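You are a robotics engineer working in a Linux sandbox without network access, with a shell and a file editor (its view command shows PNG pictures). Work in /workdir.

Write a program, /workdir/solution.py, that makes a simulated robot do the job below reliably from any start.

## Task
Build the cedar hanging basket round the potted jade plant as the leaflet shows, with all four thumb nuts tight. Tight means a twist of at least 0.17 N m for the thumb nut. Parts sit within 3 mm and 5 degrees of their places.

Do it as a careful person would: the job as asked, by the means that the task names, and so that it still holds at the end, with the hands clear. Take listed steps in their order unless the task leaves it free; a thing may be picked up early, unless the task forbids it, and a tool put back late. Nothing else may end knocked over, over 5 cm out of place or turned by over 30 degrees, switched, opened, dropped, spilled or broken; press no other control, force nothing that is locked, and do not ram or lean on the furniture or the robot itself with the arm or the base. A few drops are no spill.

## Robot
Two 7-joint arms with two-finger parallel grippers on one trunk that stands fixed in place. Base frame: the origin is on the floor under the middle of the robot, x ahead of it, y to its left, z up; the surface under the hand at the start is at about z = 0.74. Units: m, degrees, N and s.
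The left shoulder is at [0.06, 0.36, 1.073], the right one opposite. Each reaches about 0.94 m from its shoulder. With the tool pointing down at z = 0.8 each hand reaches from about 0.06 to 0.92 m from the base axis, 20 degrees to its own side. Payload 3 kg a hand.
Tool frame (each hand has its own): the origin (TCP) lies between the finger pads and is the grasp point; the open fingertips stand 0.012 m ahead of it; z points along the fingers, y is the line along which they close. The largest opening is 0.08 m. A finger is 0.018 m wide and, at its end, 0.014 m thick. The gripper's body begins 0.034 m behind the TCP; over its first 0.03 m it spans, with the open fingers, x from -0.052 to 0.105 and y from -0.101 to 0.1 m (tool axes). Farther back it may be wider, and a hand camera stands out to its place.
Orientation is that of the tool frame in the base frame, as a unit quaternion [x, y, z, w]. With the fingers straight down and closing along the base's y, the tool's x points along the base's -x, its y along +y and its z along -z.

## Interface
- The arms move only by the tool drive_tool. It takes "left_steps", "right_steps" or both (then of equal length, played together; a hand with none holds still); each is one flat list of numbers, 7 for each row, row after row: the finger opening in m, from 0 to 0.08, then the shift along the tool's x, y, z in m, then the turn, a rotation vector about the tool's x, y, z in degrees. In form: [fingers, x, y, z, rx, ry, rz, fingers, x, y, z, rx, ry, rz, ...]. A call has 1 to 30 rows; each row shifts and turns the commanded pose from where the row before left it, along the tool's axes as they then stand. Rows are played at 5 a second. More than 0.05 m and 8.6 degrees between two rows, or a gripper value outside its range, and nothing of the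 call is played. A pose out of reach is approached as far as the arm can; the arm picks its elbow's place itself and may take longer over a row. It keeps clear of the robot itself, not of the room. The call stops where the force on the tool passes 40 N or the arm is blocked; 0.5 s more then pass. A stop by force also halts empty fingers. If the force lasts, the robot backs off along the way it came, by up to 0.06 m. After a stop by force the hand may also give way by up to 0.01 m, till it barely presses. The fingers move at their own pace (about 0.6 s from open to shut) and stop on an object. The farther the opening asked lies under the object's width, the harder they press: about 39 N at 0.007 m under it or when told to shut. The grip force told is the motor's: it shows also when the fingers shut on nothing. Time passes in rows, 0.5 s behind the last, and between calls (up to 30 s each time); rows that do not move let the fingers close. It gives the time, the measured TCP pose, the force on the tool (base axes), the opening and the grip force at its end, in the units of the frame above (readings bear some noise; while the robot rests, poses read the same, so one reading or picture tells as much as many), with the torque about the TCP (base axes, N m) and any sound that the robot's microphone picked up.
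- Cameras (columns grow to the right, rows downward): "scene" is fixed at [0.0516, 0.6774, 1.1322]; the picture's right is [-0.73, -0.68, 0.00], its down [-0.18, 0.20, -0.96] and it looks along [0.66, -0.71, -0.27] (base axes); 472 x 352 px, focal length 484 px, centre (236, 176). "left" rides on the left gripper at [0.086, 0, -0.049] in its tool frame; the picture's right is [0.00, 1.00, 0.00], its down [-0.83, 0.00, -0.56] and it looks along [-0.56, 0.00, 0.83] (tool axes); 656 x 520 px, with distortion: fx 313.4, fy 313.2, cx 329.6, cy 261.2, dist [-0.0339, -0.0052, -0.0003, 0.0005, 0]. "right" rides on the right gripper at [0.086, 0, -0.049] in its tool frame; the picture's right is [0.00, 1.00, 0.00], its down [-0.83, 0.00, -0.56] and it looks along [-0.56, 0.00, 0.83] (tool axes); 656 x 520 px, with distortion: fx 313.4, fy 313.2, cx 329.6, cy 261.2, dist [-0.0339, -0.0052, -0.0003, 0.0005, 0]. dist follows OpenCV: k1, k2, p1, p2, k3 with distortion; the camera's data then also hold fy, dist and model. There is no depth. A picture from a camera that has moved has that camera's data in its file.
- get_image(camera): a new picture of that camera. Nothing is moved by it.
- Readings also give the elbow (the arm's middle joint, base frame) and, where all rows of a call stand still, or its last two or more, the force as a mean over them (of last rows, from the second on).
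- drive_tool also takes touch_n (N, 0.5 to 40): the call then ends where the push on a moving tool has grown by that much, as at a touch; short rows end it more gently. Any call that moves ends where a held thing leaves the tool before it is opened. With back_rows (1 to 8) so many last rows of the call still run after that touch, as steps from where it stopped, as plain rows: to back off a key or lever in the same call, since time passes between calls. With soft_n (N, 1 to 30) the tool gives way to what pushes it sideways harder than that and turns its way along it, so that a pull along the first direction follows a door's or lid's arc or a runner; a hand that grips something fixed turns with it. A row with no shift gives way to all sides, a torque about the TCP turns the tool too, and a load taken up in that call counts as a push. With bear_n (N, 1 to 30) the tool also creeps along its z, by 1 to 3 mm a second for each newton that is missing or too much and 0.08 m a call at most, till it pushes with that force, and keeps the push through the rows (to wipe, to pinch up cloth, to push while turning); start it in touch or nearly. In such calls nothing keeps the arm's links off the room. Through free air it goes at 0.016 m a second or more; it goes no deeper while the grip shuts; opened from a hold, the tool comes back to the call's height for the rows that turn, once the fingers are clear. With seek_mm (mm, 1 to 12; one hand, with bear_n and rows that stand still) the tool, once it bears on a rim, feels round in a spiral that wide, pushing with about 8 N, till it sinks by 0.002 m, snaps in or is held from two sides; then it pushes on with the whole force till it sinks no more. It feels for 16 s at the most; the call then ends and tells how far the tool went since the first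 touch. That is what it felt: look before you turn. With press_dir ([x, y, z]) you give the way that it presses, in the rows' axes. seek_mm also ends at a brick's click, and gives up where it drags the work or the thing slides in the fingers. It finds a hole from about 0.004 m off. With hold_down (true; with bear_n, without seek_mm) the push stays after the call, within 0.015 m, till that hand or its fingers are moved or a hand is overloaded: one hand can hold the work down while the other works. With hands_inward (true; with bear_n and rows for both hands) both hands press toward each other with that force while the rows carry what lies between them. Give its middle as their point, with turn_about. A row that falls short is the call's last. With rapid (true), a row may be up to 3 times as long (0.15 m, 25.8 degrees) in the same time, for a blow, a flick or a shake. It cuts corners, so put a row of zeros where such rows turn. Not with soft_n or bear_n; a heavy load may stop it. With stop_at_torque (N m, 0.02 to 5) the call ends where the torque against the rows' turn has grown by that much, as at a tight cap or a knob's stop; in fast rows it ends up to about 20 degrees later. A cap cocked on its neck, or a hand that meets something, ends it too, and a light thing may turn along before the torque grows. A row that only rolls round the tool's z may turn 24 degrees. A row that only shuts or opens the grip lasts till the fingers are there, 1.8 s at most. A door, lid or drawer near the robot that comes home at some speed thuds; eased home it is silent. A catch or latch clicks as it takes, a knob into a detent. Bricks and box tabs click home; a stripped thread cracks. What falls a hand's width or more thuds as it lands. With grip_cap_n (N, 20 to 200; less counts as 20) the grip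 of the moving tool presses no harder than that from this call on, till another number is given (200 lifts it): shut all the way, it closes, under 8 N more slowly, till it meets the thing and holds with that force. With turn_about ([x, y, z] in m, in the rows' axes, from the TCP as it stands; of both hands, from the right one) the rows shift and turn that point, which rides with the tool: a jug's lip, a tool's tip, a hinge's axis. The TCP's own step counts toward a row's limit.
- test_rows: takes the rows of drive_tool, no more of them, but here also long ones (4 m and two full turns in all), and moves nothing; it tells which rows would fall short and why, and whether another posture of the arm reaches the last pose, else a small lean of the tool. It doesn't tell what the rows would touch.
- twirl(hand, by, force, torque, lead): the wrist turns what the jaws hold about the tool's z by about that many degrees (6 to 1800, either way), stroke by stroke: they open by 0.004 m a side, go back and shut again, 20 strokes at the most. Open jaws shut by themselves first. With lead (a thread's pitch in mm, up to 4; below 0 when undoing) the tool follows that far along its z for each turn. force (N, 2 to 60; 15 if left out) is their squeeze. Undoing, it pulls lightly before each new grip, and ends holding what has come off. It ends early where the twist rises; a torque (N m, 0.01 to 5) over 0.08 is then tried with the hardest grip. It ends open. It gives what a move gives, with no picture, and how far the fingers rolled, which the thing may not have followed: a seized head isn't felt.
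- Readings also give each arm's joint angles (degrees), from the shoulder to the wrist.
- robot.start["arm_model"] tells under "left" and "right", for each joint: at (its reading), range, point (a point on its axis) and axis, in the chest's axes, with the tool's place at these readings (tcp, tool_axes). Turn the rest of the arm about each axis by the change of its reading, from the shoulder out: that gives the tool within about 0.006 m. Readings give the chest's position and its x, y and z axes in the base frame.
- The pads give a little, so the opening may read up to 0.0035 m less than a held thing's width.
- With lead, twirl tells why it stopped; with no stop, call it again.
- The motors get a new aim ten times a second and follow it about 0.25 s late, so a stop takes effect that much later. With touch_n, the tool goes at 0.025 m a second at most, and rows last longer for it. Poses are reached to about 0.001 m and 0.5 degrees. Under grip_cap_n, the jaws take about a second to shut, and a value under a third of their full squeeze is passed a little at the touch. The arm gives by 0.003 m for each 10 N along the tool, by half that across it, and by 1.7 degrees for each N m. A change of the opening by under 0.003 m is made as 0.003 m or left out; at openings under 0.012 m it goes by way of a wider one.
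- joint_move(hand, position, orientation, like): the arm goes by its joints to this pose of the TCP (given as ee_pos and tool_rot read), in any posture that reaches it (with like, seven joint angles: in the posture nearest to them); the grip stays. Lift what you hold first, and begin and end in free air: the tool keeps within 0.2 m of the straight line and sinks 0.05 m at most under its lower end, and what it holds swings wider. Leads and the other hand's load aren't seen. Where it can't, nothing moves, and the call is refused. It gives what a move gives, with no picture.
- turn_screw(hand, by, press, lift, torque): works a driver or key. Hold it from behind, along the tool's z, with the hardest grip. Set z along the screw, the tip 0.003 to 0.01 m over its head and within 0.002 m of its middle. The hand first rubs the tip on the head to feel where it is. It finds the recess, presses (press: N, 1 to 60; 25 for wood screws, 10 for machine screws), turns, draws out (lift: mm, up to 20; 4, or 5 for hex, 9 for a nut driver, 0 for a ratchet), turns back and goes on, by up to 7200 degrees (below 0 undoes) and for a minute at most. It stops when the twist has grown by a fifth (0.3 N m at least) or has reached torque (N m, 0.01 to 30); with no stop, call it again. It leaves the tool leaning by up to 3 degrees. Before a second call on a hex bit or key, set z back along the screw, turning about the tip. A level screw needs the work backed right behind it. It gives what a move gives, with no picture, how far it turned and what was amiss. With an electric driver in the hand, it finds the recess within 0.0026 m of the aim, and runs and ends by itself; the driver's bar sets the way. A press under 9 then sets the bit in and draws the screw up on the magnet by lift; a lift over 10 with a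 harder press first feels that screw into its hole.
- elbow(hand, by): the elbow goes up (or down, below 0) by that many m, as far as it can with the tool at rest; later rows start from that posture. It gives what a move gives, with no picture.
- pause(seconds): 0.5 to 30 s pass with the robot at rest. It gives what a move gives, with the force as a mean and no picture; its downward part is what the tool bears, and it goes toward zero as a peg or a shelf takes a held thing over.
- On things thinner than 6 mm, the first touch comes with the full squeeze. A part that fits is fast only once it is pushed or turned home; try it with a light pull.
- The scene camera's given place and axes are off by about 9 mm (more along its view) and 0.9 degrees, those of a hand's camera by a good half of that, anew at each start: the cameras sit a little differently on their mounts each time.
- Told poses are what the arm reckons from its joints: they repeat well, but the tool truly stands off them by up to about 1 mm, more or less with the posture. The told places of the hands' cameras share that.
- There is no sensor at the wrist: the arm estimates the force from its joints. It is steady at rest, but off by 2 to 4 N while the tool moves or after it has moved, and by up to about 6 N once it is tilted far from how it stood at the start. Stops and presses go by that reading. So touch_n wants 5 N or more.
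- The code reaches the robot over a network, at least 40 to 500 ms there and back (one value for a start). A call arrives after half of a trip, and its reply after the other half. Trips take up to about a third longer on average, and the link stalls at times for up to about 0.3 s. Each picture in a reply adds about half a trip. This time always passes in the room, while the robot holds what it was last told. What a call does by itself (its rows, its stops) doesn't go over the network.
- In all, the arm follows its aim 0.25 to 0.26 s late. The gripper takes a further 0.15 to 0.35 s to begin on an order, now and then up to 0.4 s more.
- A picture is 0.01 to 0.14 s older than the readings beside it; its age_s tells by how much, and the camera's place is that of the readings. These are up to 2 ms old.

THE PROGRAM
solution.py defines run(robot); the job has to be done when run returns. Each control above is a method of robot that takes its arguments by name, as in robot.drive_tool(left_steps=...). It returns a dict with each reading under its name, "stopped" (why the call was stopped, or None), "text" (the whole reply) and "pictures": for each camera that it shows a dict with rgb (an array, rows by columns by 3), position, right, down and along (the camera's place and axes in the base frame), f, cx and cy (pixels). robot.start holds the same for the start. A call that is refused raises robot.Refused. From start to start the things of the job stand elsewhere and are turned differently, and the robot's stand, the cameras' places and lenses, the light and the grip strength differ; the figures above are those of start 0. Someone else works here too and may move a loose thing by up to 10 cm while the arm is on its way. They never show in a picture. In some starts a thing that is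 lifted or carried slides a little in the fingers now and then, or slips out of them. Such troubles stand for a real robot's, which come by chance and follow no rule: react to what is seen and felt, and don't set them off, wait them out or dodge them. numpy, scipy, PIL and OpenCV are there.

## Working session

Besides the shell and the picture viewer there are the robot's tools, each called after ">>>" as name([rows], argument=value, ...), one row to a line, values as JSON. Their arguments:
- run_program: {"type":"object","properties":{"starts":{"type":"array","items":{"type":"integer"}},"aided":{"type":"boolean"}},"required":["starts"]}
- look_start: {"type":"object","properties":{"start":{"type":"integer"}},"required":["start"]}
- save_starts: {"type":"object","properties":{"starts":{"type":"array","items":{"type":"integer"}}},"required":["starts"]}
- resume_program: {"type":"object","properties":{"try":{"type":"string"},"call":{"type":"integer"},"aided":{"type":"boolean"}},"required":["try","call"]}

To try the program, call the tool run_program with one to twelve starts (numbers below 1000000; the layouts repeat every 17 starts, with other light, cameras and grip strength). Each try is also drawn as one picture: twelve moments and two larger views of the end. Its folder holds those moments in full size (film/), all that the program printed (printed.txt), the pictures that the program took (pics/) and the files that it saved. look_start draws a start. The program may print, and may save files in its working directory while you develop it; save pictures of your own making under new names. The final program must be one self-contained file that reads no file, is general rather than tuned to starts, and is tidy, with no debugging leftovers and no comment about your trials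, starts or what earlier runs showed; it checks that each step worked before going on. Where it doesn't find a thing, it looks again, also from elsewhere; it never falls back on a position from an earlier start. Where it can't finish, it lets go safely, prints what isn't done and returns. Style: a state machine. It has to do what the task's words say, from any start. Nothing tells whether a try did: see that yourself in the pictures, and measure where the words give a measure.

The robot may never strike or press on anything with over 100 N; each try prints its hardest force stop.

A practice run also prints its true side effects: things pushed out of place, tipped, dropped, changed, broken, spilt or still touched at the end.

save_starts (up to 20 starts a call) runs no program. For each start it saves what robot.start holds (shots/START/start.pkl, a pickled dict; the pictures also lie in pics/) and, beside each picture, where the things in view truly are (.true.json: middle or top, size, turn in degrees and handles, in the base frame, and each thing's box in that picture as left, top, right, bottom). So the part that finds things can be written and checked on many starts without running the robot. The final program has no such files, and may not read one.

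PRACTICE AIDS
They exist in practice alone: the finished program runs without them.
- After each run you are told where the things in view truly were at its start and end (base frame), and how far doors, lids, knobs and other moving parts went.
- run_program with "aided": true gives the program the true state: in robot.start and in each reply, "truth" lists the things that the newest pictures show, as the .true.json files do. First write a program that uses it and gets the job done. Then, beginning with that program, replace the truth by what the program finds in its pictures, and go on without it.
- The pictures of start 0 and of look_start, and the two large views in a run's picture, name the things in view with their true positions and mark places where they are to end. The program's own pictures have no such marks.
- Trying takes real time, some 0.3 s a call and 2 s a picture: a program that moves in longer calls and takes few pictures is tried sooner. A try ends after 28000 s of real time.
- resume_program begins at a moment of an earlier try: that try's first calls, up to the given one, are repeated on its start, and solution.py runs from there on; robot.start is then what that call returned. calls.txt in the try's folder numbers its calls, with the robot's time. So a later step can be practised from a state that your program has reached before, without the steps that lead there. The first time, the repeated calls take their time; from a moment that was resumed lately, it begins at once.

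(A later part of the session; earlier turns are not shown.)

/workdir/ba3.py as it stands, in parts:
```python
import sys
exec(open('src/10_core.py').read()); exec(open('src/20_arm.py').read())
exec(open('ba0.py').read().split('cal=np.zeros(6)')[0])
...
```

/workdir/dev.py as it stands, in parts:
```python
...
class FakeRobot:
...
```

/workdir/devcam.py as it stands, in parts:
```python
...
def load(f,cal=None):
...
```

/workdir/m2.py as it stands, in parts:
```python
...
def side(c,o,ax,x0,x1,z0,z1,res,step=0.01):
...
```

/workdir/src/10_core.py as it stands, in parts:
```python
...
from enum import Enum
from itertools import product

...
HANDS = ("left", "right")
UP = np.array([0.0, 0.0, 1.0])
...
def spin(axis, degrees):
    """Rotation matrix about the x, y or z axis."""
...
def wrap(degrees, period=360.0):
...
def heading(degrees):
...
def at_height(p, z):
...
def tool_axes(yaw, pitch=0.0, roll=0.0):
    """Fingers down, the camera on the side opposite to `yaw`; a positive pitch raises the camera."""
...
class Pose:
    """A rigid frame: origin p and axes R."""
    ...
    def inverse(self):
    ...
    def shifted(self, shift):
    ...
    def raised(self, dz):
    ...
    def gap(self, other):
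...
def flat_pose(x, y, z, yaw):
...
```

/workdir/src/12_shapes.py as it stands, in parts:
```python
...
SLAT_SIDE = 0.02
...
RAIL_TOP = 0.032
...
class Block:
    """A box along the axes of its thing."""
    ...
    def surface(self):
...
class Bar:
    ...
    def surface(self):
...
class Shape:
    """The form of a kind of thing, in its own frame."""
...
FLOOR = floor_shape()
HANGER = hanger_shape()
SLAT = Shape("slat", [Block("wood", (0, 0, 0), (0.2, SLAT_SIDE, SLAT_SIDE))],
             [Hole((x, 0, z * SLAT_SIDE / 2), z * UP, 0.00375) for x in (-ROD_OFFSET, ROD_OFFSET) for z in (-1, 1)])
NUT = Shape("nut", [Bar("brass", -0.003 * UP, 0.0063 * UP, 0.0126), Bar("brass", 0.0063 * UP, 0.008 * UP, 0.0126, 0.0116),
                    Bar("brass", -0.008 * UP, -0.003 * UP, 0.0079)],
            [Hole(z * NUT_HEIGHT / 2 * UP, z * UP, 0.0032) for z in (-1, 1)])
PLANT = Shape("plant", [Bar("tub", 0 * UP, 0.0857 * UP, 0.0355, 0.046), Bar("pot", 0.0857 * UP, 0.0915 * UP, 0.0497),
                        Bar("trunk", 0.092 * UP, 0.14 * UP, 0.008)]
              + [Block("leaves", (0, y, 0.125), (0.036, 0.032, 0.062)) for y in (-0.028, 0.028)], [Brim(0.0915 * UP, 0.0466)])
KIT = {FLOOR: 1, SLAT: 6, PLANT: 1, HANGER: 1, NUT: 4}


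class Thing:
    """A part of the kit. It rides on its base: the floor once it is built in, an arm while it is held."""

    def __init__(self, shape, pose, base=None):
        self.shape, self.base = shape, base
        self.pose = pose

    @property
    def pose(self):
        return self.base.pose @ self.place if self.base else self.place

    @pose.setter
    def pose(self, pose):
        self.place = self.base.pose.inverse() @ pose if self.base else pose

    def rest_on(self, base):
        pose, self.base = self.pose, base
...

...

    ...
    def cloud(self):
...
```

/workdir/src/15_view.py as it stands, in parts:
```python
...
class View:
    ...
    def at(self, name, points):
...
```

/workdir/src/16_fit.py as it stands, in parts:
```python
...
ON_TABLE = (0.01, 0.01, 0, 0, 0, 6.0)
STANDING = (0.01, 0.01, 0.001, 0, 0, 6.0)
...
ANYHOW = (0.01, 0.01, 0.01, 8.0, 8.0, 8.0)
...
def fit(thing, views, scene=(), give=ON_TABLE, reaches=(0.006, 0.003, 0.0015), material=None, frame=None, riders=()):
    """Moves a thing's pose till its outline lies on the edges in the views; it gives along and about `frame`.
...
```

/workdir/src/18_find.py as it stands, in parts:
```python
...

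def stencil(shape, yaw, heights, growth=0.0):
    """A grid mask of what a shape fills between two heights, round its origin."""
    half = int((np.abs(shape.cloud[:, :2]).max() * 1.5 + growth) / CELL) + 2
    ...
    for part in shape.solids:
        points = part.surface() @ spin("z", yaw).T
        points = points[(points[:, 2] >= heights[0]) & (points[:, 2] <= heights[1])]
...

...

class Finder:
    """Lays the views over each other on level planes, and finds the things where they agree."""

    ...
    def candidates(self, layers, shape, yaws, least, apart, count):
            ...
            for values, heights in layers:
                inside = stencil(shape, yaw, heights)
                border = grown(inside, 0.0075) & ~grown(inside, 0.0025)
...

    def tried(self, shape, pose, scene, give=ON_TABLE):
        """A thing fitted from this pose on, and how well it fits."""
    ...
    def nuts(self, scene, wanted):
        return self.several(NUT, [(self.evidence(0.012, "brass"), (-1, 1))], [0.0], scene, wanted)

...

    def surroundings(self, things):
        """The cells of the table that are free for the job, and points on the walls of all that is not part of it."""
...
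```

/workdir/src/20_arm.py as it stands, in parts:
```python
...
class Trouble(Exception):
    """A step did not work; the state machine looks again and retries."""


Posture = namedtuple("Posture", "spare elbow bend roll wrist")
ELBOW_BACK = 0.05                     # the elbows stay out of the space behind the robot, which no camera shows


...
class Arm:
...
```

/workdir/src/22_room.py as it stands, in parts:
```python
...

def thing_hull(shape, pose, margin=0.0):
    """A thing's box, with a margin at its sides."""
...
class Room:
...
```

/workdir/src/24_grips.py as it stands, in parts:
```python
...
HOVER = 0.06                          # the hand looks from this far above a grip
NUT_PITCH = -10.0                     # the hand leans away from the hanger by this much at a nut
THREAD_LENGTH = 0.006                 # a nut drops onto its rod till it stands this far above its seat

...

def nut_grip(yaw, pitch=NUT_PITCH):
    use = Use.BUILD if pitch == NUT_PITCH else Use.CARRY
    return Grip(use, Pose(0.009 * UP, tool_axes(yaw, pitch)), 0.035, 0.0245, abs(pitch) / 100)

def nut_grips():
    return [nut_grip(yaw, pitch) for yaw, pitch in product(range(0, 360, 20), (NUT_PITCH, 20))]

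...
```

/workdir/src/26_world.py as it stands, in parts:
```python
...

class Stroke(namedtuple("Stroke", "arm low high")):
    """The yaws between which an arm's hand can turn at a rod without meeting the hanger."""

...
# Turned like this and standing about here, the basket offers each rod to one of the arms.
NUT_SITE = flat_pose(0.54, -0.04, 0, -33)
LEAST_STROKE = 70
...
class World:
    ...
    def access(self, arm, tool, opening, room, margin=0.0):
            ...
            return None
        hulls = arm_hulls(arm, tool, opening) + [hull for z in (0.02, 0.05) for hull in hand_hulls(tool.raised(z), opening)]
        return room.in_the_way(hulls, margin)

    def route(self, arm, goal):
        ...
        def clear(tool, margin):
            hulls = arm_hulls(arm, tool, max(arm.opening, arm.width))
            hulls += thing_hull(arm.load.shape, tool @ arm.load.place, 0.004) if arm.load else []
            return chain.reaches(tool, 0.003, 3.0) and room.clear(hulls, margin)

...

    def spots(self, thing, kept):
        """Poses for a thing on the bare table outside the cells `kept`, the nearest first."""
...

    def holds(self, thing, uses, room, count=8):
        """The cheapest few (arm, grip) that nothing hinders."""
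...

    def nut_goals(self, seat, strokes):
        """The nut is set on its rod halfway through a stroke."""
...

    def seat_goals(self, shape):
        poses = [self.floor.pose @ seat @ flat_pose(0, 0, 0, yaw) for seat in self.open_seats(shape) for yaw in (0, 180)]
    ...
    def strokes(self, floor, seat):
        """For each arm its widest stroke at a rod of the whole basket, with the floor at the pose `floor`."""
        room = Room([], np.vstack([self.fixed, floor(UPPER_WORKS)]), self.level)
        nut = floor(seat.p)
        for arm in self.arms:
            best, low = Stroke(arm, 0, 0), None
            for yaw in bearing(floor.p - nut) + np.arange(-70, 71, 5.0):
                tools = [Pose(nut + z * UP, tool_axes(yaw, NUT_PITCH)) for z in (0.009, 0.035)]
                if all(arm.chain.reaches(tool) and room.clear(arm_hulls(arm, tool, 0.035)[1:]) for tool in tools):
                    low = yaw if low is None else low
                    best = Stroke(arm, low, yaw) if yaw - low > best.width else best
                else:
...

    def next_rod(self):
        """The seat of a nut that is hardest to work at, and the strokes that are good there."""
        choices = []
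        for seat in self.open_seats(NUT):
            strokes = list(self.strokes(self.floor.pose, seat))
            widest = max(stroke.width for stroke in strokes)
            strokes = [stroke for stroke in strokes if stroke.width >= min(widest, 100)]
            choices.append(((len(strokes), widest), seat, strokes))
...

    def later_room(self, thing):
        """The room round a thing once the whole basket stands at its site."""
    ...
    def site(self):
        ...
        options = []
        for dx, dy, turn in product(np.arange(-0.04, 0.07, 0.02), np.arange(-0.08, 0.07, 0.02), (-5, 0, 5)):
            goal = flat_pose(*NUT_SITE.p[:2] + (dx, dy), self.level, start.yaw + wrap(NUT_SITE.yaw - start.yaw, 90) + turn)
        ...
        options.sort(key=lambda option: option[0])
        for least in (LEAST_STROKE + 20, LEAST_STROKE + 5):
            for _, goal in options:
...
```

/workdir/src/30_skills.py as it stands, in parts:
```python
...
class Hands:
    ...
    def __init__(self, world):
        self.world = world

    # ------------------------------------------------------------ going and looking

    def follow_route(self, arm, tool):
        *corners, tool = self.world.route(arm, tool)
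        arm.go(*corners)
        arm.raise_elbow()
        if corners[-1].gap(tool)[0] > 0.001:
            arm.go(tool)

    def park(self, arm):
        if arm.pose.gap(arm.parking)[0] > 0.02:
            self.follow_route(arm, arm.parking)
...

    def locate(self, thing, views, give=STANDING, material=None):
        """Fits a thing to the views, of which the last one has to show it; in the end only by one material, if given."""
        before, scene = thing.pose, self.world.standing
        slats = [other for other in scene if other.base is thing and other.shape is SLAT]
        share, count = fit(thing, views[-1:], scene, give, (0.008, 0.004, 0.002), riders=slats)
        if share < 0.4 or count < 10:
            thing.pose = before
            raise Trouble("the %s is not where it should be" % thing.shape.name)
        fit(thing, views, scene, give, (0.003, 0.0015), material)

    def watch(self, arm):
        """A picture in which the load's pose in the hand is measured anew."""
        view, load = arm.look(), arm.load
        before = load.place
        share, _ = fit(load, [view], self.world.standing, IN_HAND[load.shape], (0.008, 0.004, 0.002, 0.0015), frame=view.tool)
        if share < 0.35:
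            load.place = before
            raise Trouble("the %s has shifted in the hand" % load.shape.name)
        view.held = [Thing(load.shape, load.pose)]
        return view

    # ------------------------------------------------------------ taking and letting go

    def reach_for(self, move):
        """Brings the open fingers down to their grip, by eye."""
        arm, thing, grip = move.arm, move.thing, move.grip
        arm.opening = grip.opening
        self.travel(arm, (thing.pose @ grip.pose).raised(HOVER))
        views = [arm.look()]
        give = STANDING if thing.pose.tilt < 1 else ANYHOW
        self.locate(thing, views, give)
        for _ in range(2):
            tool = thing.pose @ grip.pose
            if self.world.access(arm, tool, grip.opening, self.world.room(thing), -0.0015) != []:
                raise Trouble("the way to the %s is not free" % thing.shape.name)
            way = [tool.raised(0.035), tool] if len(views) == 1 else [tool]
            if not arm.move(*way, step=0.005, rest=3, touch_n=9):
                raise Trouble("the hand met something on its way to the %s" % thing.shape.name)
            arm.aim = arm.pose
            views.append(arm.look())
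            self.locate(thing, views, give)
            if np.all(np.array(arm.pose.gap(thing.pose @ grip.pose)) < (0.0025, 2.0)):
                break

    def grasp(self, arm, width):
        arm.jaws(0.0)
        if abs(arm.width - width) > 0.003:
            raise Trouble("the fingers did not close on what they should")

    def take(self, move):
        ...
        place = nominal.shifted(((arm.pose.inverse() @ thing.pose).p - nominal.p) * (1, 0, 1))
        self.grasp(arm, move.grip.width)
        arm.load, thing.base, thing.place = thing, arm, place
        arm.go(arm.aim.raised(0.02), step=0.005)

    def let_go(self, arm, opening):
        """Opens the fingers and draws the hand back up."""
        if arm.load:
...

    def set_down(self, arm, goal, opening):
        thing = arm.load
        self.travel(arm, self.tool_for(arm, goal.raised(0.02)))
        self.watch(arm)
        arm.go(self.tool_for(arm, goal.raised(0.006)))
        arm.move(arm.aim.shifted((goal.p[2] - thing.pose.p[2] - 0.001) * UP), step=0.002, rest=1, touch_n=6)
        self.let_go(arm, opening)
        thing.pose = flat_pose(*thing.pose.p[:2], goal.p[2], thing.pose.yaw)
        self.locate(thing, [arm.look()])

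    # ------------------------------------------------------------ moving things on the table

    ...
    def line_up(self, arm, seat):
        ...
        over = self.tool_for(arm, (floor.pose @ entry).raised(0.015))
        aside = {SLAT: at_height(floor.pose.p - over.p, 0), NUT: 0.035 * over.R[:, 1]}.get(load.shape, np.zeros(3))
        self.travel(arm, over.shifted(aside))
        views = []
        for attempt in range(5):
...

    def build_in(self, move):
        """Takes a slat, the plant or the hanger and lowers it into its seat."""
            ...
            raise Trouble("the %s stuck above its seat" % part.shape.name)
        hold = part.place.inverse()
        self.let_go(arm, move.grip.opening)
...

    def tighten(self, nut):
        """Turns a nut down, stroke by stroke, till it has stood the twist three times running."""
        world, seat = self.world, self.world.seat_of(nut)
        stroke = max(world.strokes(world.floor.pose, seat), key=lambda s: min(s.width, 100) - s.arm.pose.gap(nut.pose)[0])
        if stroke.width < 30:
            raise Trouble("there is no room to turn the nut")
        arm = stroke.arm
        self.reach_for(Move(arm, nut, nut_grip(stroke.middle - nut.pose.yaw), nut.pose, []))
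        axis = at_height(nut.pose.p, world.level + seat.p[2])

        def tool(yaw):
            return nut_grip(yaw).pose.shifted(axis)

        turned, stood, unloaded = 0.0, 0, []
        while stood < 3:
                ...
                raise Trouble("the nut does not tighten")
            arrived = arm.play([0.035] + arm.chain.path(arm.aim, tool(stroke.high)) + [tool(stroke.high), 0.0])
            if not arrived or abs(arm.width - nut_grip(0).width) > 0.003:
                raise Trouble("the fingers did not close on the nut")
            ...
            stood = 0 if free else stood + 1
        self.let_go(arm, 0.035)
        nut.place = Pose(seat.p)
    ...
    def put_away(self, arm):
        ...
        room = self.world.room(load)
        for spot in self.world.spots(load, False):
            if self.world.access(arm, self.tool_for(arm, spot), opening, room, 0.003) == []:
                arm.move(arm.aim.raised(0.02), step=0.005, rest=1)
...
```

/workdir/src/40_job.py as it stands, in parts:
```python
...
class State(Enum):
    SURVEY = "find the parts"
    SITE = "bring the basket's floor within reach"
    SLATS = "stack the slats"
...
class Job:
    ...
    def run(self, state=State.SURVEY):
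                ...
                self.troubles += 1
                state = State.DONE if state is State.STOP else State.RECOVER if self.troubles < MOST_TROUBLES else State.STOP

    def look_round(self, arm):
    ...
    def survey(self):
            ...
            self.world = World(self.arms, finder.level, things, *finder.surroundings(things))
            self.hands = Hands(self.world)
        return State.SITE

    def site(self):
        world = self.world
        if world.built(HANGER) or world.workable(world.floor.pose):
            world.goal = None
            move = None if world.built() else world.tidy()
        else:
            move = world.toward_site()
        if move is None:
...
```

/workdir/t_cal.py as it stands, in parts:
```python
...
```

```bash
cd /workdir; cp -r src /tmp/src_before_ctx7; python3 - <<'E'
import re
def sub(f, a, b, n=1):
    s=open("src/"+f).read(); assert s.count(a)>=1, (f,a); assert n!=1 or s.count(a)==1,(f,a,s.count(a)); open("src/"+f,"w").write(s.replace(a,b))

# ---- shapes
sub("12_shapes.py", '''KIT = {FLOOR: 1, SLAT: 6, PLANT: 1, HANGER: 1, NUT: 4}
''', '''KIT = {FLOOR: 1, SLAT: 6, PLANT: 1, HANGER: 1, NUT: 4}
NUT_TILTS = (67, 90)                  # a nut on its side lies at one of these


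def lying(shape, axes, place, level):
    """The pose of a shape that has these axes and touches the table."""
    return Pose(at_height(place, level - (shape.cloud @ axes[2]).min()), axes)


def ways_to_lie(shape, pose, level):
    """The poses in which a part may have come to lie near a pose."""
    turn = spin("z", pose.yaw)
    ways = [(np.eye(3), 0.0)]
    if shape is SLAT:
        ways = product((np.eye(3), spin("x", 90)), np.arange(-0.096, 0.1, 0.012))
    if shape is NUT:
        ways += [(spin("y", 180), 0.0)] + [(spin("z", yaw) @ spin("y", tilt), 0.0) for tilt in NUT_TILTS for yaw in range(0, 360, 30)]
    return [lying(shape, turn @ axes, pose.p + along * turn[:, 0], level) for axes, along in ways]
''')
sub("12_shapes.py", '''    @property
    def middle(self):
        return self.pose(self.shape.middle)
''', '''    @property
    def upright(self):
        return self.pose.tilt < 30

    @property
    def middle(self):
        return self.pose(self.shape.middle)
''')

# ---- finder
s=open("src/18_find.py").read()
s=s.replace('''def stencil(shape, yaw, heights, growth=0.0):
    """A grid mask of what a shape fills between two heights, round its origin."""''','''def stencil(shape, axes, heights=(-1, 1), growth=0.0):
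    """A grid mask of what a turned shape fills between two heights, round its origin."""''')
s=s.replace('part.surface() @ spin("z", yaw).T','part.surface() @ axes.T').replace('inside = stencil(shape, yaw, heights)','inside = stencil(shape, spin("z", yaw), heights)')
a=s.index("    def tried(self"); b=s.index("    def surroundings")
s=s[:a]+'''    def tried(self, thing, pose, scene, give=ON_TABLE):
        """How well a thing fits from this pose on, and the pose that it comes to."""
        before, thing.pose = thing.pose, pose
        share, count = fit(thing, best_views(thing, self.views), scene, give, (0.008, 0.004, 0.002), riders=thing.slats(scene))
        fitted, thing.pose = thing.pose, before
        return Trial(share if count > 20 else 0.0, fitted)

    def place(self, thing, poses, scene, least):
        """Gives a thing the best pose that fits from these on. False if none does."""
        best = max([self.tried(thing, pose, scene) for pose in poses] + [Trial(0.0, None)], key=lambda trial: trial.share)
        if best.share > least:
            thing.pose = best.pose
        return best.share > least

    def recognise(self, part, scene, least=0.5):
        """Fits a loose part where it is thought to be; if it fits poorly there, in the other ways that it might lie."""
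        best = self.tried(part, part.pose, scene, ON_TABLE if abs(part.cloud[:, 2].min() - self.level) < 0.003 else ANYHOW)
        if best.share < 0.88:
            others = [self.tried(part, pose, scene) for pose in ways_to_lie(part.shape, part.pose, self.level)]
            best = max([best] + others, key=lambda trial: trial.share + 0.08 * (trial is best) + 0.04 * (trial.pose.tilt < 1))
        if best.share < 0.75 and part.shape is not NUT:
            leaning = self.tried(part, best.pose, scene, ANYHOW)
            best = leaning if leaning.share > best.share + 0.15 else best
        if best.share > least:
            part.pose = best.pose
        return best.share > least

    def floor(self, floor, scene):
        """Finds the floor, with the slats that are on it, anywhere on the table."""
        slats = [Block("wood", slat.place.p, np.abs(slat.place.R) @ (SLAT.high - SLAT.low)) for slat in floor.slats(scene)]
        top = max([RAIL_TOP] + [slat.middle[2] + SLAT_SIDE / 2 for slat in slats])
        layers = [(self.evidence(top - 0.002, "wood"), (top - 0.012, top + 0.001)),
                  (self.evidence(top - 0.024, "wood"), (top - 0.032, top - 0.012))]
        poses = self.candidates(layers, Shape("stack", FLOOR.solids + slats), np.arange(0, 180, 4.0), 0.1, 0.04, 3)
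        yaw = floor.pose.yaw
        poses = [flat_pose(*pose.p, yaw + wrap(pose.yaw + turn - yaw, 180)) for pose in poses for turn in (0, 90)]
        return self.place(floor, poses, scene, 0.5)

    def plants(self, scene):
        layers = [(self.evidence(z, "green"), (z - 0.012, z + 0.012)) for z in (0.025, 0.055)]
        plant = Thing(PLANT, Pose(UP))
        if self.place(plant, self.candidates(layers, PLANT, [0.0], 0.15, 0.04, 4), scene, 0.5):
            offsets = GRID - plant.pose.p[:2]
            weight = sum(self.evidence(z, "green") ** 4 for z in (0.115, 0.13, 0.145))
            weight *= np.linalg.norm(offsets, axis=2) < 0.06
            spread = (weight * (offsets[..., 0] + 1j * offsets[..., 1]) ** 2).sum()
            plant.pose = Pose(plant.pose.p, spin("z", np.degrees(np.angle(spread)) / 2 - 90))
            yield plant

    def hangers(self, scene):
        layers = []
        for z in (0.002, 0.025, 0.05):
            hits, seen = self.counts(z, "wire", "open")
            layers.append((hits / (seen + 1.5), (z - 0.006, z + 0.006)))
        hanger = Thing(HANGER, Pose(UP))
        if self.place(hanger, self.candidates(layers, HANGER, np.arange(0, 90, 2.0), 0.01, 0.02, 5), scene, 0.45):
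            turned = [hanger.pose @ flat_pose(0, 0, 0, yaw) for yaw in (0, 90)]
            loop = np.array([part.a for part in HANGER.solids if part.material == "loop"])
            hanger.pose = max(turned, key=lambda pose: sum(view.at("wire", pose(loop)).sum() for view in self.views))
            yield hanger

    def several(self, shape, evidence, yaws, scene):
        for pose in self.candidates([(evidence, (-1, 1))], shape, yaws, 0.2, 0.012, 6 * KIT[shape]):
            part = Thing(shape, pose)
            if is_new(part, scene) and self.recognise(part, scene, 0.6) and is_new(part, scene):
                yield part

    def slats(self, scene):
        wood = self.evidence(SLAT_SIDE - 0.001, "wood") * ~footprint([t for t in scene if t.shape is FLOOR], 0.004)
        return self.several(SLAT, wood, np.arange(0, 180, 2.0), scene)

    def nuts(self, scene):
        return self.several(NUT, self.evidence(0.012, "brass"), [0.0], scene)

    def kit(self, known):
        """All parts that the views show. Those known from before are first looked for where they were."""
        floor = next((thing for thing in known if thing.shape is FLOOR), Thing(FLOOR, Pose(UP)))
        if not (known and self.place(floor, [floor.pose], known, 0.5) or self.floor(floor, known)):
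            return []
        things = [floor] + [thing for thing in known if thing.base is floor]
        for part in known:
            if part.loose and self.recognise(part, known) and is_new(part, things):
                things.append(part)
        for shape, search in ((PLANT, self.plants), (HANGER, self.hangers), (SLAT, self.slats), (NUT, self.nuts)):
            for part in islice(search(things), KIT[shape] - sum(thing.shape is shape for thing in things)):
                things.append(part)
        return things

'''+s[b:]
s=s.replace('''class Finder:
''','''def is_new(part, scene):
    """Whether a part is not just one of its kind over again."""
    own = footprint([part], 0)
    return (own & footprint([other for other in scene if other.shape is part.shape], 0)).sum() < 0.4 * own.sum()


Trial = namedtuple("Trial", "share pose")


class Finder:
''')
s=s.replace('''        return self.several(SLAT, wood''','''        yield from self.several(SLAT, wood''').replace('''        return self.several(NUT''','''        yield from self.several(NUT''')
open("src/18_find.py","w").write(s)
sub("10_core.py","from itertools import product","from itertools import islice, product")
sub("12_shapes.py",'''    @property
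    def loose(self):''','''    def slats(self, scene):
        """The slats that ride on it."""
        return [other for other in scene if other.base is self and other.shape is SLAT]

    @property
    def loose(self):''')
E
cat t_find.py
```

```text
from t_cal import *
NAMES = {"basket floor": FLOOR, "cedar slat": SLAT, "potted jade plant": PLANT, "basket hanger": HANGER, "thumb nut": NUT}
def truth_of(views):
    T = {}
    for v in views:
        t = v.truth["things"] if isinstance(v.truth, dict) else (v.truth or [])
        for x in t: T[(x["name"], tuple(x["centre"]))] = x
    return list(T.values())
def report(things, T):
    out = []
    for name, shape in NAMES.items():
        errs = []
        for x in [x for x in T if x["name"] == name]:
            own = [t for t in things if t.shape is shape]
            if not own: errs.append((999, 999)); continue
            t = min(own, key=lambda t: np.linalg.norm(t.pose.p[:2] - x["centre"][:2]))
            errs.append((1000 * np.linalg.norm(t.pose.p[:2] - x["centre"][:2]), 0 if shape is NUT else abs(wrap(t.pose.yaw - x["yaw"], 180))))
        out.append("%s %d/%d %.1f %.1f" % (shape.name, sum(t.shape is shape for t in things), len(errs), *np.max(errs + [(0, 0)], 0)))
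    return " | ".join(out)
def draw(things, free, leaves):
    im = np.full(GRID.shape[:2] + (3,), 200, np.uint8); im[~free] = (60, 60, 60); c = np.rint((leaves[leaves[:, 2] < 0.75, :2] - GRID[0, 0]) / CELL).astype(int); c = c[(c < GRID.shape[:2]).all(1)]; im[c[:, 0], c[:, 1]] = (0, 0, 255)
    for t in things:
        c = np.rint((t.cloud[:, :2] - GRID[0, 0]) / CELL).astype(int); c = c[(c >= 0).all(1) & (c < GRID.shape[:2]).all(1)]
        im[c[:, 0], c[:, 1]] = {"slat": (40, 80, 200), "floor": (0, 40, 120), "nut": (0, 200, 255), "plant": (0, 100, 0), "hanger": (0, 0, 0)}[t.shape.name]
    return im[::-1, ::-1].copy()
if __name__ == "__main__":
    ims = []
    for d in sorted(sum([glob.glob("runs/%s*" % a) for a in sys.argv[1:]], [])):
        views, level = calibrated(d, True); t0 = time.time()
        F = Finder(views, level); things = []; shares = []
        old = F.tried
        def tried(*a, **k):
            r = old(*a, **k); shares.append("%s%.2f" % (a[0].name[0], r[0])); return r
        F.tried = tried
        things = F.kit([])
        T = truth_of(views) or json.load(open("shots/0/pics/000_right.true.json"))["things"]
        print(d[-7:], "%.4f" % level, report(things, T), "%.0fs" % (time.time() - t0))
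        if os.environ.get("V"): print("    ", " ".join(shares))
        free, leaves = F.surroundings(things)
        pickle.dump(dict(things=[(t.shape.name, t.pose.p, t.pose.R) for t in things], free=free, leaves=leaves, level=level), open(d + "/world.pkl", "wb"))
        im = draw(things, free, leaves); cv2.putText(im, d.split("start")[1], (5, 320), 0, 0.8, (0, 0, 255), 2); ims.append(im)
    mont(ims, min(3, len(ims)), "v/m.png", 1.0 if len(ims) < 10 else 0.8)
```

```bash
cd /workdir; python3 - <<'E'
def sub(f, a, b, n=1):
    s=open("src/"+f).read(); assert s.count(a)>=1, (f,a); assert n!=1 or s.count(a)==1,(f,a,s.count(a)); open("src/"+f,"w").write(s.replace(a,b))
sub("18_find.py",'''    own = footprint([part], 0)
    return (own & footprint([other for other in scene if other.shape is part.shape], 0)).sum() < 0.4 * own.sum()
''','''    own = footprint([part], 0)
    like = [other for other in scene if other.shape is part.shape and abs(other.pose.p[2] - part.pose.p[2]) < 0.015]
    return (own & footprint(like, 0)).sum() < 0.4 * own.sum()
''')
# ---- arm
sub("20_arm.py",'''    """A step did not work; the state machine looks again and retries."""
''','''    """A step did not work; the state machine looks again and retries."""


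class Surprise(Trouble):
    """A part lies otherwise than was thought; it has been measured, and the step is planned anew."""
''')
# ---- grips
sub("24_grips.py",'''NUT_PITCH = -10.0                     # the hand leans away from the hanger by this much at a nut
''','''NUT_PITCHES = (-10, -20, -26)         # at a nut the hand leans away from the hanger by one of these
''')
sub("24_grips.py",'''def nut_grip(yaw, pitch=NUT_PITCH):
    use = Use.BUILD if pitch == NUT_PITCH else Use.CARRY
''','''def nut_grip(yaw, pitch):
    use = Use.BUILD if pitch in NUT_PITCHES else Use.CARRY
''')
sub("24_grips.py",'product(range(0, 360, 20), (NUT_PITCH, 20))','product(range(0, 360, 20), NUT_PITCHES + (20,))')
sub("24_grips.py",'''Grip(use, Pose(0.009 * UP, tool_axes(yaw, pitch)), 0.035, 0.0245, abs(pitch) / 100)''','''Grip(use, Pose(0.009 * UP, tool_axes(yaw, pitch)), NUT_OPENING, NUT_WIDTH, abs(pitch) / 100)''')
sub("24_grips.py",'''THREAD_LENGTH = 0.006 ''','''NUT_WIDTH, NUT_OPENING = 0.0245, 0.035
THREAD_LENGTH = 0.006 ''')
s=open("src/24_grips.py").read()
s+='''

# A part with the axes `before` is taken, and swung about the fingers' closing line till it has the axes `after`.
# A swing that does not help it upright only takes it to a better place.
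Swing = namedtuple("Swing", "before grip after helps")


def make_swing(before, point, yaw, pitches, opening, width):
    """The TCP is at `point` from the part's origin, in the base's axes, and the hand's pitch goes from one value to another."""
    start, end = (tool_axes(yaw, pitch) for pitch in pitches)
    grip = Grip(Use.CARRY, Pose(before.T @ point, before.T @ start), opening, width, 0.0)
    return Swing(before, grip, end @ start.T @ before, pitches[0] != pitches[1])


def slat_swings():
    """A slat on its side is stood on end, taken by its other two faces and laid down."""
    for (start, end), yaw in product(((45, -45), (30, -60), (-15, 75)), (0, 180)):
        point = 0.085 * heading(yaw) + 0.0068 * UP
        on_side, flat = (make_swing(axes, point, yaw + 180 * (start < 0), (start, end), 0.036, SLAT_SIDE)
                         for axes in (spin("x", 90), np.eye(3)))
        yield on_side
        yield Swing(flat.after, flat.grip._replace(opening=0.045), flat.before, True)
    for yaw in (0, 180):
        yield make_swing(spin("x", 90), 0.0065 * UP, yaw, (15, 15), 0.03, SLAT_SIDE)


def nut_swings():
    """A nut on its side is swung till it falls upright; one upside down, till it falls on its side."""
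    swings = []
    for tilt, turn in [(tilt, 0) for tilt in NUT_TILTS] + [(180, turn) for turn in range(0, 180, 30)]:
        pose = lying(NUT, spin("y", tilt) @ spin("z", turn), np.zeros(3), 0.0)
        point = pose(0.007 * UP * (1 if tilt < 180 else -1))
        point = at_height(point, max(point[2], 0.0168)) - pose.p
        for yaw, pitches in product((0, 180), product((45, 20, 0, -30), repeat=2)):
            swing = make_swing(pose.R, point, yaw, pitches, NUT_OPENING, NUT_WIDTH)
            rest = Pose(point, swing.after).tilt
            if rest < (26 if tilt < 180 else 110) or pitches == (0, 0):
                swings.append((not swing.helps, rest, swing))
    return [swing for *_, swing in sorted(swings, key=lambda entry: entry[:2])]


SWINGS = {SLAT: list(slat_swings()), NUT: nut_swings()}
'''
open("src/24_grips.py","w").write(s)

# ---- world
sub("26_world.py",'''class Stroke(namedtuple("Stroke", "arm low high")):
    """The yaws between which an arm's hand can turn at a rod without meeting the hanger."""''','''class Stroke(namedtuple("Stroke", "arm pitch low high")):
    """The yaws between which an arm's hand, at one pitch, can turn at a rod without meeting the hanger."""''')
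sub("26_world.py",'NUT_SITE = flat_pose(0.54, -0.04, 0, -33)','NUT_SITE = flat_pose(0.58, -0.04, 0, -4)')
sub("26_world.py",'''            hulls += thing_hull(arm.load.shape, tool @ arm.load.place, 0.004) if arm.load else []
''','''            hulls += thing_hull(arm.load.shape, (tool @ arm.load.place).raised(-margin), 0.004) if arm.load else []
''')
s=open("src/26_world.py").read()
a=s.index("    def spots(self"); b=s.index("    def holds(self")
s=s[:a]+'''    def spots(self, thing, kept, axes=None):
        """Poses for a thing on the bare table outside the cells `kept`, the nearest first; upright unless axes are given."""
        taken = ~self.free | kept | footprint([Thing(FLOOR, self.goal or self.floor.pose)], 0.11 if thing.shape.tall else 0.03)
        for other in self.things:
            if other is not thing:
                wide = thing.shape.tall and other.shape.tall or PLANT in (thing.shape, other.shape)
                taken = taken | footprint([other], 0.05 if wide else 0.028)
        turns = range(-150, 181, 30)
        if axes is None:
            axes = spin("z", thing.pose.yaw)
            turns = {SLAT: range(-90, 91, 30), HANGER: (-30, 0, 30), PLANT: (-45, 0, 45, 90)}.get(thing.shape, (0,))
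        found = []
        for turn in turns:
            turned = lying(thing.shape, spin("z", turn) @ axes, thing.pose.p, self.level)
            outline = stencil(thing.shape, turned.R, growth=0.005).astype(np.float32)
            overlap = cv2.filter2D(taken.astype(np.float32), -1, outline)
            places = GRID[::12, ::12][overlap[::12, ::12] < 0.5]
            far = [np.linalg.norm(places - arm.chain.shoulder[:2], axis=1) > 0.76 for arm in self.arms]
            costs = np.linalg.norm(places - turned.p[:2], axis=1) + turned.gap(thing.pose)[1] / 1000 + 0.08 * np.any(far, 0)
            found += [(cost, Pose([*place, turned.p[2]], turned.R)) for cost, place, out in zip(costs, places, np.all(far, 0)) if not out]
        return [pose for _, pose in sorted(found, key=lambda entry: entry[0])]

    def landing(self, shape, pose):
        """How a part comes to lie when it is let go on the table in a pose."""
        return lying(shape, spin("z", pose.yaw) if Thing(shape, pose).upright else pose.R, pose.p, self.level)

'''+s[b:]
a=s.index("    def nut_goals(self"); b=s.index("    def seat_goals(self")
s=s[:a]+'''    def swings(self, part, room):
        """The swings that suit the way a part lies, as (arm, swing, the loose things in the way)."""
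        for swing in SWINGS.get(part.shape, []):
            tool = part.pose @ swing.grip.pose
            if swing.before[2] @ part.pose.R[2] > 0.95:
                for arm in sorted(self.arms, key=lambda arm: self.strain(arm, tool)):
                    met = self.access(arm, tool, swing.grip.opening, room)
                    if met is not None:
                        yield arm, swing, met

    def toward_upright(self, part):
        """The next move toward getting a part the right way up."""
        room, later = self.room(part), self.later_room(part)

        def good(spot):
            landed = Thing(part.shape, self.landing(part.shape, spot))
            if landed.upright:
                return self.holds(landed, (Use.BUILD,), later, 1)
            return any(swing.helps and not met for _, swing, met in self.swings(landed, room))

        options = list(self.swings(part, room))
        for arm, swing, met in options:
            for spot in [] if met else self.spots(part, False, swing.after)[:1500]:
                spot = spot.raised(0.002 * (part.shape is NUT))
                if self.access(arm, spot @ swing.grip.pose, swing.grip.opening, room, 0.003) == [] and good(spot):
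                    return Move(arm, part, swing.grip, spot, [])
        move = self.make_way(min([met for _, _, met in options if met], key=len, default=[]), around(part.pose.p, 0.14))
        if move is None:
            raise Trouble("no way to turn the %s the right way up" % part.shape.name)
        return move

    def nut_goals(self, seat, strokes):
        """The nut is set on its rod halfway through a stroke."""
        def goals(arm, grip):
            poses = [Pose(self.floor.pose(seat.p), tool_axes(stroke.middle, stroke.pitch) @ grip.pose.R.T)
                     for stroke in strokes if stroke.arm is arm]
            return [pose for pose in poses if pose.tilt < 1]
        return goals

'''+s[b:]
s=s.replace('''        """For each arm its widest stroke at a rod of the whole basket, with the floor at the pose `floor`."""''','''        """For each arm and pitch the widest stroke at a rod of the whole basket, with the floor at the pose `floor`."""''')
s=s.replace('''        for arm in self.arms:
            best, low = Stroke(arm, 0, 0), None''','''        for pitch, arm in product(NUT_PITCHES, self.arms):
            best, low = Stroke(arm, pitch, 0, 0), None''')
s=s.replace('tool_axes(yaw, NUT_PITCH)) for z in','tool_axes(yaw, pitch)) for z in').replace('arm_hulls(arm, tool, 0.035)[1:]','arm_hulls(arm, tool, NUT_OPENING)[1:]').replace('Stroke(arm, low, yaw) if','Stroke(arm, pitch, low, yaw) if')
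a=s.index("    def next_rod(self"); b=s.index("    def later_room(self")
s=s[:a]+'''    def next_rod(self):
        """The seat of a nut that is hardest to work at, and the strokes that leave room to set a nut on there."""
        strokes = {seat: list(self.strokes(self.floor.pose, seat)) for seat in self.open_seats(NUT)}
        seat = min(strokes, key=lambda seat: max(stroke.width for stroke in strokes[seat]))
        return seat, [stroke for stroke in strokes[seat] if stroke.width >= 40]

'''+s[b:]
open("src/26_world.py","w").write(s)
E
cat > t_site3.py <<'E'
import dev
from dev import *
R=FakeRobot(0); arms=[Arm(R,h) for h in HANDS]
W=World(arms,0.74,[Thing(FLOOR,flat_pose(.5,0,.74,0))],None,np.empty((0,3)))
for yaw in (-15,-10,-5,0,5,10):
    print("yaw",yaw)
    for x in (.5,.54,.58,.62,.66):
        print("  x",x," ".join("%3d"%min(max(s.width for s in W.strokes(flat_pose(x,y,.74,yaw),seat)) for seat in SEATS[NUT]) for y in (-.16,-.12,-.08,-.04,0,.04,.08)))
E
time python3 t_site3.py
```

```text
yaw -15
  x 0.5  84  80  80  70  70  80  90
  x 0.54  65  80  75  70  65  75  80
  x 0.58  55  60  70  65  60  65  55
  x 0.62  55  35  45  55  55  50  40
  x 0.66   0  10  20  30  40  45  25
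yaw -10
  x 0.5  80  85  85  80  75  75  85
  x 0.54  75  85  80  75  70  70  80
  x 0.58  60  70  80  75  70  65  70
  x 0.62  55  45  55  65  65  60  60
  x 0.66  10  20  30  40  50  55  50
yaw -5
  x 0.5  70  80  85  85  80  75  75
  x 0.54  75  75  80  85  80  75  75
  x 0.58  70  75  80  80  80  70  65
  x 0.62  50  55  65  80  75  70  65
  x 0.66  20  35  40  50  60  65  60
yaw 0
  x 0.5  90  75  75  85  90  85  75
  x 0.54  85  75  75  80  85  80  75
  x 0.58  80  70  75  80  85  80  75
  x 0.62  55  70  70  80  85  80  70
  x 0.66  30  45  55  60  70  60  55
yaw 5
  x 0.5  95  85  75  75  80  85  85
  x 0.54  90  85  70  75  80  85  80
  x 0.58  80  75  65  70  80  80  80
  x 0.62  65  65  65  70  75  80  65
  x 0.66  45  55  60  65  60  50  40
yaw 10
  x 0.5  80  90  85  75  75  80  85
  x 0.54  75  85  80  70  70  75  80
  x 0.58  65  75  70  65  70  75  80
  x 0.62  55  50  60  60  65  65  55
  x 0.66  20  30  50  55  50  40  30
real	2m36.957s
user	2m36.297s
sys	0m0.072s
```

```bash
cd /workdir; python3 - <<'E'
def sub(f, a, b, n=1):
    s=open("src/"+f).read(); assert s.count(a)>=1, (f,a); assert n!=1 or s.count(a)==1,(f,a,s.count(a)); open("src/"+f,"w").write(s.replace(a,b))
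def between(f, a, b, new):
    s=open("src/"+f).read(); i=s.index(a); j=s.index(b,i) if b else len(s); open("src/"+f,"w").write(s[:i]+new+s[j:])
W="26_world.py"; S="30_skills.py"; J="40_job.py"
sub(W,'NUT_SITE = flat_pose(0.58, -0.04, 0, -4)\nLEAST_STROKE = 70','NUT_SITE = flat_pose(0.57, -0.04, 0, 0)\nLEAST_STROKE = 60')
sub(W,'product(np.arange(-0.04, 0.07, 0.02), np.arange(-0.08, 0.07, 0.02), (-5, 0, 5))','product(np.arange(-0.06, 0.05, 0.02), np.arange(-0.1, 0.11, 0.02), (-5, 0, 5))')
sub(W,'(LEAST_STROKE + 20, LEAST_STROKE + 5)','(LEAST_STROKE + 15, LEAST_STROKE + 5)')
sub(W,'''        hulls = arm_hulls(arm, tool, opening) + [hull for z in (0.02, 0.05) for hull in hand_hulls(tool.raised(z), opening)]
        return room.in_the_way(hulls, margin)
''','''        return room.in_the_way(approach_hulls(arm, tool, opening), margin)
''')
sub("22_room.py",'''def thing_hull(''','''def approach_hulls(arm, tool, opening):
    """The arm at a tool pose, and the hand on its way down there."""
    return arm_hulls(arm, tool, opening) + [hull for z in (0.02, 0.05) for hull in hand_hulls(tool.raised(z), opening)]


def thing_hull(''')

between(S,"    def follow_route(","    def park(",'''    def follow_route(self, arm, tool):
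        *corners, tool = self.world.route(arm, tool)
        arm.raise_elbow()
        arm.go(*corners)
        arm.raise_elbow()
        if corners[-1].gap(tool)[0] > 0.001:
            arm.go(tool)

''')
between(S,"    def locate(","    # ------------------------------------------------------------ taking",'''    def locate(self, thing, views, give=STANDING, material=None):
        """Fits a thing to the views, of which the last one has to show it; in the end only by one material, if given."""
        before, scene = thing.pose, self.world.standing
        share, count = fit(thing, views[-1:], scene, give, (0.008, 0.004, 0.002), riders=thing.slats(scene))
        if share < 0.4 or count < 10:
            thing.pose = before
            raise Trouble("the %s is not where it should be" % thing.shape.name)
        fit(thing, views, scene, give, (0.003, 0.0015), material)

    def recognise(self, part, view):
        """Finds out from a close view where and which way up a loose part lies."""
        if not Finder([view], self.world.level).recognise(part, self.world.standing, 0.45):
            raise Trouble("the %s is not where it should be" % part.shape.name)

    def measure_load(self, arm, view):
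        """Fits the load's pose in the hand anew. Returns how far it has sunk in the fingers, or None if it is not seen."""
        load, before, trials = arm.load, arm.load.pose, []
        for sag in (0.0, 0.008, 0.016):
            load.pose = before.raised(-sag)
            share, _ = fit(load, [view], self.world.standing, IN_HAND[load.shape], (0.008, 0.004, 0.002, 0.0015), frame=view.tool)
            trials.append(Trial(share - 10 * sag, load.pose))
        best = max(trials, key=lambda trial: trial.share)
        load.pose = best.pose if best.share > 0.35 else before
        view.held = [Thing(load.shape, load.pose)]
        return arm.pose.p[2] - (best.pose @ before.inverse())(arm.pose.p)[2] if best.share > 0.35 else None

    def watch(self, arm):
        """A picture that shows the load still well in the hand."""
        view = arm.look()
        sunk = self.measure_load(arm, view)
        if sunk is None or sunk > 0.006:
            raise Trouble("the %s has slid in the hand" % arm.load.shape.name)
        return view

''')
between(S,"    def reach_for(","    def grasp(",'''    def reach_for(self, move):
        """Brings the open fingers down to their grip, by eye."""
        arm, thing, grip = move.arm, move.thing, move.grip
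        arm.opening, planned = grip.opening, thing.pose
        self.travel(arm, (planned @ grip.pose).raised(HOVER))
        views = [arm.look()]
        if thing.loose:
            self.recognise(thing, views[0])
            if np.any(np.array(planned.gap(thing.pose)) > (0.015, 12)):
                raise Surprise("the %s lies otherwise than was thought" % thing.shape.name)
        give = ANYHOW if thing.upright and thing.pose.tilt > 1 else STANDING
        self.locate(thing, views, give)
        for _ in range(2):
            tool = thing.pose @ grip.pose
            if not self.world.room(thing).clear(approach_hulls(arm, tool.raised(0.001), grip.opening), -0.0015):
                raise Trouble("the way to the %s is not free" % thing.shape.name)
            way = [tool.raised(0.035), tool] if len(views) == 1 else [tool]
            if not arm.move(*way, step=0.005, rest=3, touch_n=9):
                raise Trouble("the hand met something on its way to the %s" % thing.shape.name)
            arm.aim = arm.pose
            views.append(arm.look())
            self.locate(thing, views, give)
            if np.all(np.array(arm.pose.gap(thing.pose @ grip.pose)) < (0.0025, 2.0)):
                break

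''')
sub(S,'''        self.grasp(arm, move.grip.width)
        arm.load, thing.base, thing.place = thing, arm, place
        arm.go(arm.aim.raised(0.02), step=0.005)
''','''        self.grasp(arm, move.grip.width)
        self.lay = thing.pose
        arm.load, thing.base, thing.place = thing, arm, place
        arm.go(arm.aim.raised(0.02), step=0.005)
        self.watch(arm)
''')
sub(S,'''        self.world = world

''','''        self.world = world
        self.lay = None               # how the thing that was taken last lay before

''')
between(S,"    def set_down(","    # ------------------------------------------------------------ moving",'''    def set_down(self, arm, goal, opening):
        thing = arm.load
        self.travel(arm, self.tool_for(arm, goal.raised(0.02)))
        if self.measure_load(arm, arm.look()) is not None:
            arm.go(self.tool_for(arm, goal.raised(0.006)))
        arm.move(arm.aim.raised(goal.p[2] - thing.pose.p[2] - 0.001), step=0.002, rest=1, touch_n=6)
        self.let_go(arm, opening)
        thing.pose = self.world.landing(thing.shape, Pose(thing.pose.p, goal.R))
        self.recognise(thing, arm.look())

''')
sub(S,'''        aside = {SLAT: at_height(floor.pose.p - over.p, 0), NUT: 0.035 * over.R[:, 1]}.get(load.shape, np.zeros(3))
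        self.travel(arm, over.shifted(aside))
''','''        asides = {SLAT: [at_height(floor.pose.p - over.p, 0)], NUT: [side * over.R[:, 1] for side in (0.035, -0.035, 0.02, -0.02)]}
        outlooks, room = [over.shifted(aside) for aside in asides.get(load.shape, [])], self.world.room(load)
        self.travel(arm, next((tool for tool in outlooks if self.world.access(arm, tool, arm.width, room) == []), over))
''')
between(S,"    def build_in(","        hold = part.place.inverse()",'''    def enter(self, arm, seat):
        """Lines the load up and lowers it past the rods' tips. If it catches, lifts it again and returns False."""
        miss = self.line_up(arm, seat)
        held, start = arm.load.place, arm.aim
        free = arm.move(start.shifted(miss - 0.014 * UP), step=0.002, rest=3, touch_n=9)
        self.watch(arm)
        if free and held.gap(arm.load.place)[1] < 2.0:
            return True
        arm.go(start.raised(0.01), step=0.005)
        return False

    def lower(self, arm, goal, wiggle):
        """Lowers the load into its seat; with a wiggle, after lifting and turning it a little. False if it sticks."""
        part = arm.load
        if wiggle:
            arm.move(arm.aim.raised(0.005), step=0.002, rest=3)
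            self.watch(arm)
            arm.move(self.tool_for(arm, Pose(at_height(goal.p, part.pose.p[2] + 0.002), spin("z", wiggle) @ goal.R)), rest=2)
        for above, step in ((0.004, 0.005), (-0.001, 0.002)):
            drop = goal.p[2] + above - part.pose.p[2]
            if drop < 0 and not arm.move(arm.aim.raised(drop), step=step, rest=2, touch_n=9):
                break
        return part.pose.p[2] - goal.p[2] < 0.005

    def build_in(self, move):
        """Takes a slat, the plant or the hanger and lowers it into its seat."""
        arm, part, floor = move.arm, move.thing, self.world.floor
        seat = floor.pose.inverse() @ move.goal
        self.take(move)
        if not any(self.enter(arm, seat) for _ in range(3)):
            raise Trouble("the %s catches on its way in" % part.shape.name)
        if not any(self.lower(arm, floor.pose @ seat, wiggle) for wiggle in (0, 0.5, -0.5)):
            raise Trouble("the %s sticks above its seat" % part.shape.name)
''')
between(S,"    def tighten(","        turned, stood, unloaded",'''    def tighten(self, nut):
        """Turns a nut down, stroke by stroke, till it has stood the twist three times running."""
        world, seat = self.world, self.world.seat_of(nut)
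        stroke = max(world.strokes(world.floor.pose, seat), key=lambda s: min(s.width, 100) + s.pitch - s.arm.pose.gap(nut.pose)[0])
        if stroke.width < 30:
            raise Trouble("there is no room to turn the nut")
        arm = stroke.arm
        self.reach_for(Move(arm, nut, nut_grip(stroke.middle - nut.pose.yaw, stroke.pitch), nut.pose, []))
        axis = at_height(nut.pose.p, world.level + seat.p[2])

        def tool(yaw):
            return nut_grip(yaw, stroke.pitch).pose.shifted(axis)

''')
sub(S,'arm.play([0.035] + arm.chain.path','arm.play([NUT_OPENING] + arm.chain.path')
sub(S,'abs(arm.width - nut_grip(0).width)','abs(arm.width - NUT_WIDTH)')
sub(S,'self.let_go(arm, 0.035)','self.let_go(arm, NUT_OPENING)')
sub(S,'''        for spot in self.world.spots(load, False):
''','''        for spot in self.world.spots(load, False, None if Thing(load.shape, self.lay).upright else self.lay.R):
''')
sub(J,'''    SITE = "bring''','''    UPRIGHT = "turn fallen parts the right way up"
    SITE = "bring''')
sub(J,'''                state = State.DONE if state is State.STOP else State.RECOVER if self.troubles < MOST_TROUBLES else State.STOP
''','''                if state is State.STOP or self.troubles >= MOST_TROUBLES:
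                    state = State.DONE if state is State.STOP else State.STOP
                else:
                    state = State.UPRIGHT if isinstance(trouble, Surprise) else State.RECOVER
''')
sub(J,'''            self.hands = Hands(self.world)
        return State.SITE
''','''            self.hands = Hands(self.world)
        return State.UPRIGHT

    def upright(self):
        fallen = [thing for thing in self.world.things if not thing.upright]
        if not fallen:
            return State.SITE
        self.hands.perform(self.world.toward_upright(fallen[0]))
        return State.UPRIGHT
''')
E
grep -n "path" src/20_arm.py | head; cat t_cal.py | head -30
```

```text
71:    def path(self, a, b, step=0.04, turn=8.0):
136:                poses += poses[-1:] + self.chain.path(last, goal, step, turn)
from dev import *
import time
def calibrated(d, quiet=False):
    views = load_run(d); out = []
    for h in HANDS:
        own = [v for v in views if v.hand == h]; lens = own[0].lens; m = lens.mount; t = time.time()
        z = calibrate(lens, own, 0.74); out.append(z)
        if not quiet: print(d[-8:], h, z and round(z, 4), m.twist_to(lens.mount)[:3] * 1000, np.degrees(m.twist_to(lens.mount)[3:]), lens.balance, "%.1fs" % (time.time() - t))
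    return views, np.mean(out)
if __name__ == "__main__":
    for d in sorted(glob.glob("runs/%s_*" % sys.argv[1])): calibrated(d)
```

```bash
cd /workdir; python3 - <<'E'
s=open("t_find.py").read()
s=s.replace('shares.append("%s%.2f" % (a[0].name[0], r[0]))','shares.append("%s%.2f" % (a[0].shape.name[0], r[0]))')
s=s.replace('things = F.kit([])','things = F.kit([]); print([(t.shape.name,round(t.pose.tilt)) for t in things if t.pose.tilt>0.5],len(shares),end=" ")')
open("t_find.py","w").write(s)
E
(time python3 t_find.py 014 > /tmp/f14.txt 2>&1) 2>/dev/null & (python3 t_find.py 015 > /tmp/f15.txt 2>&1); wait; cat /tmp/f14.txt /tmp/f15.txt | cut -c1-190
```

```text
[] 103 start35 0.7395 floor 1/1 0.6 0.2 | slat 6/6 0.7 0.5 | plant 1/1 0.8 6.0 | hanger 1/1 1.2 0.0 | nut 4/4 0.8 0.0 10s
[] 77 start36 0.7406 floor 1/1 1.4 0.1 | slat 6/6 0.7 0.5 | plant 1/1 0.7 6.4 | hanger 1/1 1.6 0.4 | nut 4/4 1.7 0.0 9s
[] 145 start37 0.7399 floor 1/1 1.0 0.2 | slat 6/6 0.8 0.5 | plant 1/1 0.4 8.7 | hanger 1/1 0.7 0.5 | nut 4/4 1.1 0.0 11s
[] 103 start38 0.7399 floor 1/1 0.6 0.2 | slat 6/6 1.2 0.5 | plant 1/1 1.1 3.0 | hanger 1/1 1.0 0.1 | nut 4/4 1.0 0.0 10s
[] 103 start39 0.7391 floor 1/1 0.6 0.4 | slat 6/6 1.3 0.6 | plant 1/1 1.1 4.2 | hanger 1/1 0.1 0.1 | nut 4/4 0.8 0.0 9s
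[] 51 start40 0.7403 floor 1/1 0.7 0.3 | slat 6/6 1.3 0.5 | plant 1/1 0.6 3.8 | hanger 1/1 0.3 0.0 | nut 4/4 0.8 0.0 8s
[] 163 start41 0.7403 floor 1/1 0.9 0.1 | slat 6/6 0.9 0.5 | plant 1/1 0.5 3.7 | hanger 1/1 1.6 0.5 | nut 4/4 1.5 0.0 13s
[] 129 start42 0.7403 floor 1/1 0.3 0.3 | slat 6/6 0.9 0.4 | plant 1/1 0.6 7.4 | hanger 1/1 0.3 0.1 | nut 4/4 1.3 0.0 12s
[] 111 start49 0.7390 floor 1/1 0.6 0.0 | slat 6/6 0.7 0.3 | plant 1/1 0.6 0.6 | hanger 1/1 1.1 0.1 | nut 4/4 1.6 0.0 10s
[] 325 start37 0.7399 floor 1/1 1.1 0.2 | slat 6/6 0.8 0.6 | plant 0/6 999.0 999.0 | hanger 1/6 50.3 0.8 | nut 3/4 117.9 0.0 20s
```

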